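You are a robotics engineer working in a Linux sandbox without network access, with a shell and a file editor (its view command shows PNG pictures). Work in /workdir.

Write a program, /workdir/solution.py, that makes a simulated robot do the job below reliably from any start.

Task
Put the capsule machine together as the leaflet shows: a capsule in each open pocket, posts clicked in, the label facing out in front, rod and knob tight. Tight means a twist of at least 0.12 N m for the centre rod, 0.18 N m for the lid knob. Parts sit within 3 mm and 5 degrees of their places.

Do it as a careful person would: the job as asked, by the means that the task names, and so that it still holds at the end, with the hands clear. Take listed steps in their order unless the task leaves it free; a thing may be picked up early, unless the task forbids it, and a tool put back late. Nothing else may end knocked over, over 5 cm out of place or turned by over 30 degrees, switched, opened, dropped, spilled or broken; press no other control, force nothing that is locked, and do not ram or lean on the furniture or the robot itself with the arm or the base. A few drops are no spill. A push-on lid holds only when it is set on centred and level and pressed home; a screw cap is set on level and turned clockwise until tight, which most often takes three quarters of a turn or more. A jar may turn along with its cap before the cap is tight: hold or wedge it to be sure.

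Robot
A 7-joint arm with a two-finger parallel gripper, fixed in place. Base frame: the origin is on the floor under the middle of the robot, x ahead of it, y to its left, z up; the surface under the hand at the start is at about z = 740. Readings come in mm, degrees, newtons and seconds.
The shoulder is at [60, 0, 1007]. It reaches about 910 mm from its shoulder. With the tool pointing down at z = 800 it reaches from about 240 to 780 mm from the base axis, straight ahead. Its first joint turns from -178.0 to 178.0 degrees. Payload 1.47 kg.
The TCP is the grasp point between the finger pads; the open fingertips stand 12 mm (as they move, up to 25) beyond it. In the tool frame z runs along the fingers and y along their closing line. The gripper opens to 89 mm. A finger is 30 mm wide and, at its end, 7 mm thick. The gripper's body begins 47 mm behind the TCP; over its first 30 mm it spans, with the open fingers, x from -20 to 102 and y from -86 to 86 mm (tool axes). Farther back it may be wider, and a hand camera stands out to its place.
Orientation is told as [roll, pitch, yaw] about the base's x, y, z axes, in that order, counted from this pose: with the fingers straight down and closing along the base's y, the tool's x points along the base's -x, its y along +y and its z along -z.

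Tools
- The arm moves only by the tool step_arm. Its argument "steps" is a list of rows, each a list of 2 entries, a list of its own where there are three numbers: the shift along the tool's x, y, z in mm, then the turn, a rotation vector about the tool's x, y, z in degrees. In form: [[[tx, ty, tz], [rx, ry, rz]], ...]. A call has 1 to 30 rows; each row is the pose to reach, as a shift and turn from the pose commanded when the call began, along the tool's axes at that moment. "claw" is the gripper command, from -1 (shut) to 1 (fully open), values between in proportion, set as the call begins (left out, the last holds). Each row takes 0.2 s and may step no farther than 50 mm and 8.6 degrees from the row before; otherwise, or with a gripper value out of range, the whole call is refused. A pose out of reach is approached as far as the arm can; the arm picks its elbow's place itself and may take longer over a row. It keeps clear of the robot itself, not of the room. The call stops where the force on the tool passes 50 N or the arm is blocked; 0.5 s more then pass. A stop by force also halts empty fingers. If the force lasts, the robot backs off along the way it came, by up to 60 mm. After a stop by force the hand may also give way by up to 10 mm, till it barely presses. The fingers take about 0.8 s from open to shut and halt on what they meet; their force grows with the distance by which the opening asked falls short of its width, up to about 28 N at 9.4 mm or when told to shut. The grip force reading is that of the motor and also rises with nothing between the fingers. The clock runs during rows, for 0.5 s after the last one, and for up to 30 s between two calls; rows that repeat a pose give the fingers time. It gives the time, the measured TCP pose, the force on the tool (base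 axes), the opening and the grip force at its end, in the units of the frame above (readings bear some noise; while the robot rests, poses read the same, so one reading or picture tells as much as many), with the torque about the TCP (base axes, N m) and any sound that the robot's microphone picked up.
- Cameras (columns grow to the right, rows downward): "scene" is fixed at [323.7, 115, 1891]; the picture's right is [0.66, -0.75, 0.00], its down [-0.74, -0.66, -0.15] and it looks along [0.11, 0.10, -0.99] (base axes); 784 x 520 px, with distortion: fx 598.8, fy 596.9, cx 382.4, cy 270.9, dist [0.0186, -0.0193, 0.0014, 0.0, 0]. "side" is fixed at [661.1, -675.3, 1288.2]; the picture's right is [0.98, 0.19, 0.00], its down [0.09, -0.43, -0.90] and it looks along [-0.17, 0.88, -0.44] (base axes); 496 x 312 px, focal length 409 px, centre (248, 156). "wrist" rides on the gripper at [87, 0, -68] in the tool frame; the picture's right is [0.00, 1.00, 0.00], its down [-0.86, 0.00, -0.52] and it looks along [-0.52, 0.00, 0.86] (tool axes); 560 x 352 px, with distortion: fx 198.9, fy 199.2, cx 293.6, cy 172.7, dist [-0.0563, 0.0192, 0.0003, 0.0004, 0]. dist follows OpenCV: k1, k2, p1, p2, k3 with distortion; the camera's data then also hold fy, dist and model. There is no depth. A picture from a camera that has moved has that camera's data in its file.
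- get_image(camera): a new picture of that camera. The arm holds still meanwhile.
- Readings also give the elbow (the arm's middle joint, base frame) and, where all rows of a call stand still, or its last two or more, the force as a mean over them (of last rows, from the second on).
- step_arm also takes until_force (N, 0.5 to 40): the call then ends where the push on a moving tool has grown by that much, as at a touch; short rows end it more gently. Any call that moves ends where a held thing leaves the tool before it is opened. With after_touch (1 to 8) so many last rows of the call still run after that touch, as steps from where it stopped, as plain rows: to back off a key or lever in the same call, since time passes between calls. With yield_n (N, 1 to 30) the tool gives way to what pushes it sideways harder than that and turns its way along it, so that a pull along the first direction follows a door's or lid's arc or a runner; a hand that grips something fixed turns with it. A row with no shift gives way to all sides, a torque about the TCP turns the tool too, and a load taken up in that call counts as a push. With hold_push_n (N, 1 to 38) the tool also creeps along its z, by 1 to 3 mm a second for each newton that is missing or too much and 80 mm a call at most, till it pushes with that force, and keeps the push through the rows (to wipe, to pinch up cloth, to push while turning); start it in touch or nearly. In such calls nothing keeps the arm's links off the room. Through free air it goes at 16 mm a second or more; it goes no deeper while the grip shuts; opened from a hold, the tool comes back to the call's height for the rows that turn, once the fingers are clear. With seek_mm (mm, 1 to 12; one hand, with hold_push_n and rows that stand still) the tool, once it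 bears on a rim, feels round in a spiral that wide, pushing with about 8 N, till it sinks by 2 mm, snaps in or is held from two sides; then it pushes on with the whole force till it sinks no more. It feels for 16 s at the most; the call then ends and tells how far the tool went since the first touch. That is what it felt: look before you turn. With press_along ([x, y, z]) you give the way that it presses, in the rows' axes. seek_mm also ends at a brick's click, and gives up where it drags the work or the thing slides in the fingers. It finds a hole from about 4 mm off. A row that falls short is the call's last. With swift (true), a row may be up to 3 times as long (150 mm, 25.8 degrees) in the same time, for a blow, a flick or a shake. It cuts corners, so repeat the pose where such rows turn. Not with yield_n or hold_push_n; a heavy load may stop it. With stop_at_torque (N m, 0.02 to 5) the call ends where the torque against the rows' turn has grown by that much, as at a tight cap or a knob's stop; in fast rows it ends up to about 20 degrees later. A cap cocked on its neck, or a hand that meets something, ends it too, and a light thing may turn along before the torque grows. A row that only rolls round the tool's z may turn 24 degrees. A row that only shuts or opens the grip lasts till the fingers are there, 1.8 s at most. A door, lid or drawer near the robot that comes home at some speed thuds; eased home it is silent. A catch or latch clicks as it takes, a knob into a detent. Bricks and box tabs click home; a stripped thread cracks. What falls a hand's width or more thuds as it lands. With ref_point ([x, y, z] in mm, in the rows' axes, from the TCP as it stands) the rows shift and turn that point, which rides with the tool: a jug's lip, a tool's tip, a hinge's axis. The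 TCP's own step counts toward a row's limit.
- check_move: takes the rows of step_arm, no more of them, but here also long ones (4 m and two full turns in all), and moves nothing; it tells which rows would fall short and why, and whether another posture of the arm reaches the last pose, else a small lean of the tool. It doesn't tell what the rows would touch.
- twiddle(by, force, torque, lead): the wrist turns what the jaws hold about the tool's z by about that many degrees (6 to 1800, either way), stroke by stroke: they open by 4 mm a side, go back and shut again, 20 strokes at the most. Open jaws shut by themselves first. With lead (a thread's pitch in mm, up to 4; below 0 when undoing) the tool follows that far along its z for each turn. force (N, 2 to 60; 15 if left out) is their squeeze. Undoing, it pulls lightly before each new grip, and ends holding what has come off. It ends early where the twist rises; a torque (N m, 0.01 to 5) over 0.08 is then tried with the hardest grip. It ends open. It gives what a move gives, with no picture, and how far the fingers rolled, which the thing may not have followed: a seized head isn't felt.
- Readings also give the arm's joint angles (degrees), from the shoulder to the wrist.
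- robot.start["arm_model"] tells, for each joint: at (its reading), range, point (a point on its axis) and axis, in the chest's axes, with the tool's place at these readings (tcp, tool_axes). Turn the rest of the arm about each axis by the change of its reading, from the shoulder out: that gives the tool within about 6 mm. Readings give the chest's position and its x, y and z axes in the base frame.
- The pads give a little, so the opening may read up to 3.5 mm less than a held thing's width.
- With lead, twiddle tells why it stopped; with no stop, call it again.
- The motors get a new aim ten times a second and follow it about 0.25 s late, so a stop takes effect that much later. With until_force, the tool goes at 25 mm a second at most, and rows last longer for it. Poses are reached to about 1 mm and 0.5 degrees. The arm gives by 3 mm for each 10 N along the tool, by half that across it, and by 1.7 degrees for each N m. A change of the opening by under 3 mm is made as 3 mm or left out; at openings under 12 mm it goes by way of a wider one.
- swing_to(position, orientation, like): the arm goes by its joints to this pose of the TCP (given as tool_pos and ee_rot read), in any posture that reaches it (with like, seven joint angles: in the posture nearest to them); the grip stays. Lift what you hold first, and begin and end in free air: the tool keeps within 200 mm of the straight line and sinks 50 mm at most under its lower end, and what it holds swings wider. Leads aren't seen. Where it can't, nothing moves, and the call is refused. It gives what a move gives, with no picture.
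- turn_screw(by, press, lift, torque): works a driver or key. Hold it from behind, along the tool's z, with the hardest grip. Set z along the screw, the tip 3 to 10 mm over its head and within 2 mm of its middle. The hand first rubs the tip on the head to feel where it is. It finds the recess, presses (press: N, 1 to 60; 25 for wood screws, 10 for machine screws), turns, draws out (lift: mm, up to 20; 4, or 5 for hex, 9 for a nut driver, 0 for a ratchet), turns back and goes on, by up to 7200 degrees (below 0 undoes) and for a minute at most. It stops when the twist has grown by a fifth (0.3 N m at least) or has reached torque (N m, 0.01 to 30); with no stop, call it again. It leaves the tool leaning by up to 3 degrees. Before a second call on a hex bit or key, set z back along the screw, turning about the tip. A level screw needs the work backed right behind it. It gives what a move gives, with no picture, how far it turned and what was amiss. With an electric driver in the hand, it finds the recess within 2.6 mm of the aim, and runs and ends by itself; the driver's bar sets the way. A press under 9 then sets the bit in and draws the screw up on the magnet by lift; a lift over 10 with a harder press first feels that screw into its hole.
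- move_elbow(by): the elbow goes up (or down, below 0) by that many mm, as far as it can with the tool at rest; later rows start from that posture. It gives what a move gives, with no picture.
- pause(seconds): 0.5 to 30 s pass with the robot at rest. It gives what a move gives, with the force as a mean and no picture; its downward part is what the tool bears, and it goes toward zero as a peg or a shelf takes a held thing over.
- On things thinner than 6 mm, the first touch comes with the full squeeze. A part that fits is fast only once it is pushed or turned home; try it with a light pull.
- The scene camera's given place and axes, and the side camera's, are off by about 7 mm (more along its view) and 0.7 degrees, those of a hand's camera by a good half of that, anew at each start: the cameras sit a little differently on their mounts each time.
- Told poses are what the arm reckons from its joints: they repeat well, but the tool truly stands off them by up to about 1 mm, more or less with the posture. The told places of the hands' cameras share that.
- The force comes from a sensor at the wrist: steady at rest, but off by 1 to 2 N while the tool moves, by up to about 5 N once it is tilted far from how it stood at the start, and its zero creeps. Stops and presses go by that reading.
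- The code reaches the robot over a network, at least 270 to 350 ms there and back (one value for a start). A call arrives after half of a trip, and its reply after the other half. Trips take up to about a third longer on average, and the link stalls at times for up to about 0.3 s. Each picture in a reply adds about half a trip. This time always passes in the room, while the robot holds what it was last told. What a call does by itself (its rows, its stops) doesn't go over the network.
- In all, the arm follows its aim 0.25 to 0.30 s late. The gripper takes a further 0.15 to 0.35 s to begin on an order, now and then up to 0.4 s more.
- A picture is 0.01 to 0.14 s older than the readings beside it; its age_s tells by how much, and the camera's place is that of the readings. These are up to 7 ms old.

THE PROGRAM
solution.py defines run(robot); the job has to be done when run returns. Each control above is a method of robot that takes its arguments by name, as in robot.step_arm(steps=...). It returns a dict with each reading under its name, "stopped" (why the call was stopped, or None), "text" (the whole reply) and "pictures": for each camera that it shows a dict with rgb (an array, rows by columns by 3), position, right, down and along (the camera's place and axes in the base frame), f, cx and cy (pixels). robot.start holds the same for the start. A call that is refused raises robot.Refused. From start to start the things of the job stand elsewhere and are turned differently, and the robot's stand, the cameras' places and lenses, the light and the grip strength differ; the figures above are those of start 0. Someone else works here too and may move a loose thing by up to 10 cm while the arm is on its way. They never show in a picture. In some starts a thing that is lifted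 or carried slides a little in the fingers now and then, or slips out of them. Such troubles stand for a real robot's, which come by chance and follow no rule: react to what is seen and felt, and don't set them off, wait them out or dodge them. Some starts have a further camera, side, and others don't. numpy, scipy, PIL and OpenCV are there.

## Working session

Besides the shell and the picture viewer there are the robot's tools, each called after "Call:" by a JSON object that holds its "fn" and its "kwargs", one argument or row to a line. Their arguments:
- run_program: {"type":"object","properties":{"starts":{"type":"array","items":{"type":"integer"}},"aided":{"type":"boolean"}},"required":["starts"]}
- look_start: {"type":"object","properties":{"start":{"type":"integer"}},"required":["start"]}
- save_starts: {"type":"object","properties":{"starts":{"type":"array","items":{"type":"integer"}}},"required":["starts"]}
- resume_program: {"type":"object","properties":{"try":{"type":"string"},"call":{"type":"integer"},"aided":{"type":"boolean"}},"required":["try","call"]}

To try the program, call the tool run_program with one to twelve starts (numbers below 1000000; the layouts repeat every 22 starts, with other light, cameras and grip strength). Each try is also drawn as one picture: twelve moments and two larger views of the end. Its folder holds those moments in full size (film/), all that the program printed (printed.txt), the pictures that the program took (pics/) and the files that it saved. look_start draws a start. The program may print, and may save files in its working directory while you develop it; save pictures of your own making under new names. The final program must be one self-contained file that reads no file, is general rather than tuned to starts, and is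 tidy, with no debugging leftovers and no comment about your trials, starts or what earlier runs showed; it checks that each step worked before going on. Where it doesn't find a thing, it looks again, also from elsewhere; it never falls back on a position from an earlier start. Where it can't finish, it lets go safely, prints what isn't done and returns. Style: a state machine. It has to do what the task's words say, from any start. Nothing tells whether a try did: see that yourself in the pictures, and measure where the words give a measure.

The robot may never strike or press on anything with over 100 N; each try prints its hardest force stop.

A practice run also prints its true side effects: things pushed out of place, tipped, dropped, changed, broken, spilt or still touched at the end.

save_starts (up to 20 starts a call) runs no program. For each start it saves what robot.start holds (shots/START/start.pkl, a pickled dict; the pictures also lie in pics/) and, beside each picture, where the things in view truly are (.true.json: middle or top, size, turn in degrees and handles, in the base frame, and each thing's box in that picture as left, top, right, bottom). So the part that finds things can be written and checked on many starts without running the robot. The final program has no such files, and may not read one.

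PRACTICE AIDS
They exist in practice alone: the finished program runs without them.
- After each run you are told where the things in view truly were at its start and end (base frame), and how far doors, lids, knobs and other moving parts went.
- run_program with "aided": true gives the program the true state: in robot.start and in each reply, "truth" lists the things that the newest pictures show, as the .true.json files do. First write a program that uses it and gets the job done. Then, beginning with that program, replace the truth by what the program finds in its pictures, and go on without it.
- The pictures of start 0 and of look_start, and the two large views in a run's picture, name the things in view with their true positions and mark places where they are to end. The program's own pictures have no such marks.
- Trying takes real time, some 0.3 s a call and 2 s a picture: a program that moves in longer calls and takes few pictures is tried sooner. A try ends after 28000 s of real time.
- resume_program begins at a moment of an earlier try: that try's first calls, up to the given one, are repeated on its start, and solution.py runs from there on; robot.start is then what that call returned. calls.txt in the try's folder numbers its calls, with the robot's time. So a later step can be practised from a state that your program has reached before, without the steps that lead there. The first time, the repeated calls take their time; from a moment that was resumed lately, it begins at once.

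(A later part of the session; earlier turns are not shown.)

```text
Not done: centre rod, post 1, post 2, post 3, post 4, front pane, plain pane 1, plain pane 2, plain pane 3, li
END calls 678 clock 1744 cpu 465

start 136: the program ran to its end; ended at 4510 s after 1582 calls; force stops 1, the hardest at 56 N; side effects: toy capsule1 on the floor; picture: runs/033_start136/film.png
truly, at the start (base frame, mm): machine body middle [396.0, -98.0, 790.0], turned -172.0 degrees; coin drawer middle [356.0, -253.0, 777.0], turned 145.0 degrees; coin mechanism middle [412.0, -350.0, 769.0], turned -109.0 degrees; deck plate middle [586.0, 28.0, 754.0], turned -89.0 degrees; capsule wheel middle [412.0, 96.0, 755.0], turned -93.0 degrees; brush plate middle [576.0, -264.0, 758.0], turned -69.0 degrees; toy capsule middle [343.0, -398.0, 756.0], turned -112.0 degrees; toy capsule middle [431.0, -498.0, 756.0], turned -104.0 degrees; toy capsule middle [500.0, -431.0, 756.0], turned -152.0 degrees; plain pane middle [555.0, 327.0, 797.0], turned 2.0 degrees; plain pane middle [556.0, 289.0, 797.0], turned 2.0 degrees; plain pane middle [558.0, 251.0, 797.0], turned 2.0 degrees; front pane middle [559.0, 213.0, 797.0], turned 2.0 degrees; machine lid middle [690.0, -483.0, 753.0], turned -45.0 degrees; corner post middle [435.0, 319.0, 806.0], turned -88.0 degrees; corner post middle [437.0, 264.0, 806.0], turned -88.0 degrees
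truly, at the end (base frame, mm): machine body middle [396.0, -97.0, 790.0], turned -172.0 degrees; coin drawer middle [426.0, -84.0, 788.0], turned -172.0 degrees; coin mechanism middle [416.0, -18.0, 811.0], turned -172.0 degrees; capsule wheel middle [395.0, -101.0, 854.0], turned -172.0 degrees; brush plate middle [358.0, -107.0, 858.0], turned -172.0 degrees; toy capsule middle [434.0, -198.0, 756.0], turned 53.0 degrees; toy capsule middle [21.0, -1153.0, 15.0], turned 139.0 degrees; toy capsule middle [465.0, -418.0, 755.0], turned 119.0 degrees; plain pane middle [466.0, -90.0, 889.0], turned -83.0 degrees; plain pane middle [405.0, -170.0, 889.0], turned 8.0 degrees; plain pane middle [326.0, -109.0, 889.0], turned -82.0 degrees; front pane middle [388.0, -30.0, 889.0], turned -172.0 degrees; machine lid middle [397.0, -101.0, 946.0], turned -172.0 degrees; corner post middle [335.0, -180.0, 884.0], turned -82.0 degrees; corner post middle [316.0, -39.0, 884.0], turned -82.0 degrees; corner post middle [476.0, -161.0, 884.0], turned -82.0 degrees
 seat should be
coin mechanism: it was put down for a new grip
capsule wheel: the fingers shut to 0.0 mm instead of 29 mm
brush plate: it does not go in
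capsule 1: it slipped out of the fingers
capsule 1: it does not show anywhere
capsule 1: it does not show anywhere
capsule 1: it does not show anywhere
capsule 1: it does not show anywhere
capsule 1: what looked like it is something else
capsule 1: it does not show anywhere
capsule 1: it does not show anywhere
capsule 1: it does not show anywhere
capsule 1: it does not show anywhere
capsule 1: it does not show anywhere
capsule 2: it slipped out of the fingers
capsule 2: it does not show anywhere
capsule 2: it does not show anywhere
capsule 2: it does not show anywhere
capsule 2: it does not show anywhere
capsule 2: it does not show anywhere
capsule 2: it does not show anywhere
capsule 2: it does not show anywhere
capsule 2: it does not show anywhere
capsule 2: it does not show anywhere
capsule 2: it does not show anywhere
capsule 3: it slipped out of the fingers
capsule 3: it does not show anywhere
capsule 3: it does not show anywhere
capsule 3: it does not show anywhere
capsule 3: it does not show anywhere
capsule 3: it does not show anywhere
capsule 3: it does not show anywhere
capsule 3: it does not show anywhere
capsule 3: it does not show anywhere
capsule 3: it does not show anywhere
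capsule 3: it does not show anywhere
centre rod: it slipped out of the fingers
centre rod: tight at 0.19 N m
post 1: it slipped out of the fingers
post 1: the fingers ran into something
post 1: the fingers ran into something
post 1: the fingers ran into something
post 1: the fingers ran into something
post 1: the fingers ran into something
post 1: the fingers ran into something
post 1: the fingers ran into something
post 1: the fingers ran into something
post 1: the fingers ran into something
post 1: the fingers ran into something
plain pane 2: it slipped out of the fingers
lid knob: it slipped out of the fingers
lid knob: what looked like it is something else
lid knob: it is not where it was seen
lid knob: there is no free way for the arm
lid knob: what looked like it is something else
lid knob: what looked like it is something else
lid knob: what looked like it is something else
lid knob: what looked like it is something else
lid knob: what looked like it is something else
lid knob: there is no way to grip it
lid knob: there is no free way for the arm
The capsule machine is assembled.
END calls 1582 clock 4510 cpu 1344

start 137: the program ran to its end; ended at 2170 s after 795 calls; force stops 0; side effects: none; picture: runs/033_start137/film.png
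truly, at the start (base frame, mm): machine body middle [491.0, -182.0, 790.0], turned -5.0 degrees; coin drawer middle [357.0, -321.0, 777.0], turned -103.0 degrees; coin mechanism middle [357.0, -602.0, 769.0], turned 159.0 degrees; deck plate middle [419.0, 13.0, 754.0], turned 120.0 degrees; capsule wheel middle [318.0, -154.0, 755.0], turned 6.0 degrees; brush plate middle [477.0, -343.0, 760.0], turned -118.0 degrees; toy capsule middle [324.0, -471.0, 756.0], turned -71.0 degrees; toy capsule middle [295.0, -406.0, 756.0], turned -75.0 degrees; toy capsule middle [393.0, -459.0, 756.0], turned -100.0 degrees; plain pane middle [563.0, 286.0, 797.0], turned 7.0 degrees; plain pane middle [567.0, 248.0, 797.0], turned 7.0 degrees; plain pane middle [572.0, 211.0, 797.0], turned 7.0 degrees; front pane middle [577.0, 173.0, 797.0], turned 7.0 degrees; machine lid middle [547.0, -518.0, 753.0], turned -17.0 degrees; corner post middle [444.0, 267.0, 806.0], turned -83.0 degrees; corner post middle [451.0, 212.0, 806.0], turned -83.0 degrees
truly, at the end (base frame, mm): machine body middle [500.0, -176.0, 790.0], turned -6.0 degrees; coin drawer middle [486.0, -194.0, 790.0], turned -123.0 degrees; coin mechanism middle [593.0, 25.0, 770.0], turned 89.0 degrees; deck plate middle [500.0, -173.0, 848.0], turned -6.0 degrees; capsule wheel middle [336.0, 0.0, 755.0], turned 118.0 degrees; brush plate middle [477.0, -343.0, 760.0], turned -118.0 degrees; toy capsule middle [324.0, -471.0, 756.0], turned -71.0 degrees; toy capsule middle [295.0, -406.0, 756.0], turned -75.0 degrees; toy capsule middle [393.0, -459.0, 756.0], turned -100.0 degrees; plain pane middle [563.0, 286.0, 797.0], turned 7.0 degrees; plain pane middle [567.0, 248.0, 797.0], turned 7.0 degrees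; plain pane middle [572.0, 211.0, 797.0], turned 7.0 degrees; front pane middle [577.0, 173.0, 797.0], turned 7.0 degrees; machine lid middle [547.0, -518.0, 753.0], turned -17.0 degrees; corner post middle [444.0, 267.0, 806.0], turned -83.0 degrees; corner post middle [451.0, 212.0, 806.0], turned -83.0 degrees
coin drawer: it slipped out of the fingers
coin drawer: it slipped out of the fingers
coin drawer: what looked like it is something else
coin drawer: what looked like it is something else
coin drawer: what looked like it is something else
coin drawer: it was slid into the open
coin drawer: what looked like it is something else
coin drawer: what looked like it is something else
coin drawer: what looked like it is something else
coin drawer: it was slid into the open
coin drawer: what looked like it is something else
coin mechanism: it slipped out of the fingers
coin mechanism: it is not where it was seen
coin mechanism: it is not where it was seen
coin mechanism: it was put down for a new grip
coin mechanism: it slipped out of the fingers
coin mechanism: it was put down for a new grip
coin mechanism: it does not go in
coin mechanism: it does not go in
coin mechanism: it was put down for a new grip
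coin mechanism: the fingers ran into something
coin mechanism: the fingers shut to 31.9 mm instead of 28.6 mm
capsule wheel: it slipped out of the fingers
capsule wheel: it was slid into the open
capsule wheel: it was slid into the open
capsule wheel: it was slid into the open
capsule wheel: it was slid into the open
capsule wheel: it was slid into the open
capsule wheel: it was slid into the open
capsule wheel: it was slid into the open
capsule wheel: it was slid into the open
capsule wheel: it was slid into the open
capsule wheel: it was slid into the open
Not done: capsule wheel, brush plate, capsule 1, capsule 2, capsule 3, centre rod, post 1, post 2, post 3, pos
END calls 795 clock 2170 cpu 641

start 138: the program ran to its end; ended at 1363 s after 507 calls; force stops 0; side effects: toy capsule0 on the floor; picture: runs/033_start138/film.png
truly, at the start (base frame, mm): machine body middle [461.0, -263.0, 790.0], turned -80.0 degrees; coin drawer middle [611.0, -354.0, 777.0], turned 172.0 degrees; coin mechanism middle [311.0, -192.0, 769.0], turned 45.0 degrees; deck plate middle [568.0, -50.0, 754.0], turned -98.0 degrees; capsule wheel middle [390.0, -76.0, 755.0], turned -93.0 degrees; brush plate middle [497.0, -506.0, 761.0], turned -141.0 degrees; toy capsule middle [388.0, -636.0, 756.0], turned -99.0 degrees; toy capsule middle [301.0, -666.0, 756.0], turned -86.0 degrees; toy capsule middle [317.0, -574.0, 756.0], turned -80.0 degrees; plain pane middle [527.0, 176.0, 797.0], turned -2.0 degrees; plain pane middle [526.0, 138.0, 797.0], turned -2.0 degrees; plain pane middle [524.0, 100.0, 797.0], turned -2.0 degrees; front pane middle [523.0, 62.0, 797.0], turned -2.0 degrees; machine lid middle [532.0, -701.0, 753.0], turned -83.0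 degrees; corner post middle [407.0, 176.0, 806.0], turned -92.0 degrees; corner post middle [405.0, 121.0, 806.0], turned -92.0 degrees
truly, at the end (base frame, mm): machine body middle [461.0, -263.0, 790.0], turned -80.0 degrees; coin drawer middle [447.0, -232.0, 788.0], turned 101.0 degrees; coin mechanism middle [382.0, -248.0, 811.0], turned -80.0 degrees; deck plate middle [464.0, -262.0, 848.0], turned -80.0 degrees; capsule wheel middle [464.0, -262.0, 854.0], turned -80.0 degrees; brush plate middle [470.0, -299.0, 858.0], turned -79.0 degrees; toy capsule middle [-434.0, -424.0, 15.0], turned -150.0 degrees; toy capsule middle [458.0, -228.0, 855.0], turned -91.0 degrees; toy capsule middle [429.0, -269.0, 855.0], turned -39.0 degrees; plain pane middle [527.0, 176.0, 797.0], turned -2.0 degrees; plain pane middle [526.0, 138.0, 797.0], turned -2.0 degrees; plain pane middle [524.0, 100.0, 797.0], turned -2.0 degrees; front pane middle [523.0, 62.0, 797.0], turned -2.0 degrees; machine lid middle [532.0, -701.0, 753.0], turned -83.0 degrees; corner post middle [407.0, 176.0, 806.0], turned -92.0 degrees; corner post middle [405.0, 121.0, 806.0], turned -92.0 degrees
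capsule 1: it slipped out of the fingers
capsule 1: it does not show anywhere
capsule 1: it does not show anywhere
capsule 1: it does not show anywhere
capsule 1: it does not show anywhere
capsule 1: it does not show anywhere
capsule 1: it does not show anywhere
capsule 1: it does not show anywhere
capsule 1: what looked like it is something else
capsule 1: it does not show anywhere
capsule 1: it does not show anywhere
centre rod: it slipped out of the fingers
centre rod: the machine is not where it was
centre rod: it was put down for a new grip
centre rod: the machine is not where it was
centre rod: it was put down for a new grip
centre rod: the machine is not where it was
centre rod: it was put down for a new grip
centre rod: the machine is not where it was
centre rod: it was put down for a new grip
centre rod: the machine is not where it was
centre rod: it was put down for a new grip
Not done: centre rod, post 1, post 2, post 3, post 4, front pane, plain pane 1, plain pane 2, plain pane 3, li
END calls 507 clock 1363 cpu 352

start 139: the program ran to its end; ended at 2991 s after 1240 calls; force stops 0; side effects: none; picture: runs/033_start139/film.png
truly, at the start (base frame, mm): machine body middle [513.0, -267.0, 790.0], turned -91.0 degrees; coin drawer middle [342.0, -314.0, 777.0], turned 48.0 degrees; coin mechanism middle [437.0, -485.0, 769.0], turned 176.0 degrees; deck plate middle [592.0, -86.0, 754.0], turned 174.0 degrees; capsule wheel middle [349.0, -89.0, 755.0], turned 177.0 degrees; brush plate middle [695.0, -232.0, 755.0], turned -168.0 degrees; toy capsule middle [312.0, -537.0, 756.0], turned -60.0 degrees; toy capsule middle [409.0, -623.0, 756.0], turned -33.0 degrees; toy capsule middle [386.0, -546.0, 756.0], turned -102.0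 degrees; plain pane middle [613.0, 190.0, 797.0], turned 12.0 degrees; plain pane middle [621.0, 153.0, 797.0], turned 12.0 degrees; plain pane middle [629.0, 116.0, 797.0], turned 12.0 degrees; front pane middle [636.0, 79.0, 797.0], turned 12.0 degrees; machine lid middle [593.0, -612.0, 753.0], turned 18.0 degrees; corner post middle [497.0, 162.0, 806.0], turned -78.0 degrees; corner post middle [508.0, 108.0, 806.0], turned -78.0 degrees
truly, at the end (base frame, mm): machine body middle [513.0, -267.0, 790.0], turned -91.0 degrees; coin drawer middle [505.0, -235.0, 788.0], turned 88.0 degrees; coin mechanism middle [438.0, -235.0, 811.0], turned -91.0 degrees; capsule wheel middle [515.0, -266.0, 854.0], turned 179.0 degrees; brush plate middle [514.0, -304.0, 858.0], turned -92.0 degrees; toy capsule middle [551.0, -267.0, 855.0], turned 25.0 degrees; toy capsule middle [515.0, -229.0, 855.0], turned 154.0 degrees; toy capsule middle [480.0, -265.0, 855.0], turned -76.0 degrees; plain pane middle [517.0, -196.0, 890.0], turned 178.0 degrees; plain pane middle [623.0, 151.0, 797.0], turned 12.0 degrees; plain pane middle [628.0, 123.0, 797.0], turned 12.0 degrees; front pane middle [445.0, -265.0, 889.0], turned -91.0 degrees; machine lid middle [517.0, -267.0, 946.0], turned 89.0 degrees; corner post middle [585.0, -340.0, 884.0], turned -91.0 degrees; corner post middle [443.0, -336.0, 884.0], turned -91.0 degrees; corner post middle [589.0, -198.0, 884.0], turned -91.0 degrees
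coin drawer: it slipped out of the fingers
capsule wheel: it slipped out of the fingers
capsule 2: it slipped out of the fingers
capsule 3: it does not go in
centre rod: it slipped out of the fingers
centre rod: tight at 0.20 N m
front pane: it slipped out of the fingers
plain pane 1: the fingers ran into something
plain pane 1: the fingers ran into something
plain pane 1: the fingers ran into something
plain pane 1: the fingers ran into something
plain pane 1: the fingers ran into something
plain pane 1: the fingers ran into something
plain pane 1: the fingers ran into something
plain pane 1: the fingers ran into something
plain pane 1: the fingers ran into something
plain pane 1: the fingers ran into something
plain pane 1: the fingers ran into something
plain pane 2: the fingers ran into something
plain pane 2: the fingers ran into something
plain pane 2: the fingers ran into something
plain pane 2: the fingers ran into something
plain pane 2: the fingers ran into something
plain pane 2: the fingers ran into something
plain pane 2: the fingers ran into something
plain pane 2: the fingers ran into something
plain pane 2: the fingers ran into something
plain pane 2: the fingers ran into something
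plain pane 2: the fingers ran into something
plain pane 3: it slipped out of the fingers
plain pane 3: it lies flat and was slid along
plain pane 3: it lies flat and was slid along
lid knob: it slipped out of the fingers
lid knob: tight at 0.41 N m
The capsule machine is assembled.
END calls 1240 clock 2991 cpu 329

start 140: the program ran to its end; ended at 1467 s after 478 calls; force stops 0; side effects: none; picture: runs/033_start140/film.png
truly, at the start (base frame, mm): machine body middle [552.0, 287.0, 790.0], turned -132.0 degrees; coin drawer middle [452.0, 170.0, 777.0], turned 117.0 degrees; coin mechanism middle [570.0, 98.0, 769.0], turned -57.0 degrees; deck plate middle [431.0, 462.0, 754.0], turned -145.0 degrees; capsule wheel middle [310.0, 319.0, 755.0], turned 122.0 degrees; brush plate middle [373.0, 106.0, 755.0], turned 52.0 degrees; toy capsule middle [546.0, 29.0, 756.0], turned -25.0 degrees; toy capsule middle [647.0, -94.0, 756.0], turned -47.0 degrees; toy capsule middle [666.0, -26.0, 756.0], turned -67.0 degrees; plain pane middle [256.0, 619.0, 797.0], turned 31.0 degrees; plain pane middle [276.0, 586.0, 797.0], turned 31.0 degrees; plain pane middle [295.0, 554.0, 797.0], turned 31.0 degrees; front pane middle [315.0, 521.0, 797.0], turned 31.0 degrees; machine lid middle [864.0, 63.0, 753.0], turned 93.0 degrees; corner post middle [155.0, 554.0, 806.0], turned -59.0 degrees; corner post middle [184.0, 507.0, 806.0], turned -59.0 degrees
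truly, at the end (base frame, mm): machine body middle [552.0, 287.0, 790.0], turned -132.0 degrees; coin drawer middle [499.0, 285.0, 832.0], turned -113.0 degrees; coin mechanism middle [594.0, 279.0, 784.0], turned -42.0 degrees; deck plate middle [54.0, 652.0, 754.0], turned -90.0 degrees; capsule wheel middle [310.0, 319.0, 755.0], turned 122.0 degrees; brush plate middle [373.0, 106.0, 755.0], turned 52.0 degrees; toy capsule middle [546.0, 29.0, 756.0], turned -25.0 degrees; toy capsule middle [647.0, -94.0, 756.0], turned -47.0 degrees; toy capsule middle [666.0, -26.0, 756.0], turned -67.0 degrees; plain pane middle [256.0, 619.0, 797.0], turned 31.0 degrees; plain pane middle [276.0, 586.0, 797.0], turned 31.0 degrees; plain pane middle [295.0, 554.0, 797.0], turned 31.0 degrees; front pane middle [315.0, 521.0, 797.0], turned 31.0 degrees; machine lid middle [864.0, 63.0, 753.0], turned 93.0 degrees; corner post middle [155.0, 554.0, 806.0], turned -59.0 degrees; corner post middle [184.0, 507.0, 806.0], turned -59.0 degrees
coin drawer: it slipped out of the fingers
coin drawer: what looked like it is something else
coin drawer: what looked like it is something else
coin drawer: what looked like it is something else
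coin drawer: what looked like it is something else
coin drawer: what looked like it is something else
coin drawer: what looked like it is something else
coin drawer: what looked like it is something else
coin drawer: what looked like it is something else
coin drawer: what looked like it is something else
coin drawer: what looked like it is something else
coin mechanism: it slipped out of the fingers
coin mechanism: what looked like it is something else
coin mechanism: what looked like it is something else
coin mechanism: it does not show anywhere
coin mechanism: what looked like it is something else
coin mechanism: it does not show anywhere
coin mechanism: what looked like it is something else
coin mechanism: what looked like it is something else
coin mechanism: what looked like it is something else
coin mechanism: what looked like it is something else
coin mechanism: what looked like it is something else
deck plate: it slipped out of the fingers
deck plate: the arm was stopped as it came down: 
deck plate: the arm was stopped as it rose: 
deck plate: it was put down for a new grip
deck plate: the arm was stopped as it came down: 
deck plate: the arm was stopped as it rose: 
deck plate: it was put down for a new grip
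deck plate: the arm was stopped as it came down: 
deck plate: the arm was stopped as it rose: 
deck plate: it was put down for a new grip
deck plate: the arm was stopped as it came down: 
deck plate: the arm was stopped as it rose: 
deck plate: it was put down for a new grip
Not done: deck plate, capsule wheel, brush plate, capsule 1, capsule 2, capsule 3, centre rod, post 1, post 2,
END calls 478 clock 1466 cpu 586

start 141: the program ran to its end; ended at 3187 s after 1296 calls; force stops 0; side effects: none; picture: runs/033_start141/film.png
truly, at the start (base frame, mm): machine body middle [530.0, -111.0, 790.0], turned -85.0 degrees; coin drawer middle [373.0, -209.0, 777.0], turned -118.0 degrees; coin mechanism middle [419.0, -321.0, 769.0], turned 124.0 degrees; deck plate middle [645.0, 90.0, 754.0], turned 90.0 degrees; capsule wheel middle [378.0, 69.0, 755.0], turned 5.0 degrees; brush plate middle [642.0, -360.0, 755.0], turned -44.0 degrees; toy capsule middle [341.0, -378.0, 756.0], turned 85.0 degrees; toy capsule middle [500.0, -347.0, 756.0], turned -98.0 degrees; toy capsule middle [398.0, -396.0, 756.0], turned -86.0 degrees; plain pane middle [592.0, 327.0, 797.0], turned -9.0 degrees; plain pane middle [586.0, 290.0, 797.0], turned -9.0 degrees; plain pane middle [580.0, 252.0, 797.0], turned -9.0 degrees; front pane middle [574.0, 215.0, 797.0], turned -9.0 degrees; machine lid middle [570.0, -573.0, 753.0], turned 35.0 degrees; corner post middle [473.0, 343.0, 806.0], turned -99.0 degrees; corner post middle [464.0, 289.0, 806.0], turned -99.0 degrees
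truly, at the end (base frame, mm): machine body middle [531.0, -111.0, 790.0], turned -85.0 degrees; coin drawer middle [519.0, -79.0, 788.0], turned -85.0 degrees; coin mechanism middle [453.0, -87.0, 811.0], turned -86.0 degrees; deck plate middle [534.0, -110.0, 848.0], turned -85.0 degrees; capsule wheel middle [534.0, -110.0, 854.0], turned 5.0 degrees; toy capsule middle [531.0, -74.0, 855.0], turned -115.0 degrees; toy capsule middle [571.0, -108.0, 855.0], turned -36.0 degrees; toy capsule middle [499.0, -113.0, 855.0], turned -61.0 degrees; plain pane middle [529.0, -40.0, 889.0], turned 5.0 degrees; plain pane middle [586.0, 282.0, 797.0], turned -10.0 degrees; plain pane middle [580.0, 254.0, 797.0], turned -10.0 degrees; front pane middle [462.0, -117.0, 889.0], turned -85.0 degrees; machine lid middle [534.0, -110.0, 946.0], turned 95.0 degrees; corner post middle [610.0, -176.0, 884.0], turned -175.0 degrees; corner post middle [469.0, -187.0, 884.0], turned -85.0 degrees; corner post middle [598.0, -34.0, 884.0], turned -176.0 degrees
coin drawer: it slipped out of the fingers
coin mechanism: it slipped out of the fingers
coin mechanism: what looked like it is something else
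coin mechanism: what looked like it is something else
coin mechanism: what looked like it is something else
coin mechanism: what looked like it is something else
coin mechanism: what looked like it is something else
coin mechanism: what looked like it is something else
coin mechanism: it does not show anywhere
coin mechanism: there is no free way for the arm
brush plate: it slipped out of the fingers
brush plate: it was put down for a new grip
capsule 2: it slipped out of the fingers
capsule 2: it does not show in its place
centre rod: it slipped out of the fingers
centre rod: what looked like it is something else
centre rod: tight at 0.19 N m
front pane: it slipped out of the fingers
plain pane 1: the fingers ran into something
plain pane 1: the fingers ran into something
plain pane 1: the fingers ran into something
plain pane 1: the fingers ran into something
plain pane 1: the fingers ran into something
plain pane 1: the fingers ran into something
plain pane 1: the fingers ran into something
plain pane 1: the fingers ran into something
plain pane 1: the fingers ran into something
plain pane 1: the fingers ran into something
plain pane 1: the fingers ran into something
plain pane 2: the fingers ran into something
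plain pane 2: the fingers ran into something
plain pane 2: the fingers ran into something
plain pane 2: the fingers ran into something
plain pane 2: the fingers ran into something
plain pane 2: the fingers ran into something
plain pane 2: the fingers ran into something
plain pane 2: the fingers ran into something
plain pane 2: the fingers ran into something
plain pane 2: the fingers ran into something
plain pane 2: the fingers ran into something
lid knob: it slipped out of the fingers
lid knob: tight at 0.30 N m
The capsule machine is assembled.
END calls 1296 clock 3187 cpu 604
```

```bash
cd /workdir; ls; ls runs | tail -30; wc -l dev/src/*.py
```

```text
dev
m.png
m2.png
pics
runs
shots
solution.py
start0
summ.py
031_start106
031_start107
031_start108
031_start109
031_start110
031_start111
032_start112
032_start113
032_start114
032_start115
032_start116
032_start117
032_start118
032_start119
032_start120
032_start121
032_start124
032_start125
033_start130
033_start131
033_start132
033_start133
033_start134
033_start135
033_start136
033_start137
033_start138
033_start139
033_start140
033_start141
   100 dev/src/1_geom.py
   260 dev/src/2_models.py
   353 dev/src/3_vision.py
   272 dev/src/4_find.py
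   251 dev/src/5_arm.py
   254 dev/src/6_plan.py
   950 dev/src/7_job.py
  2440 total
```

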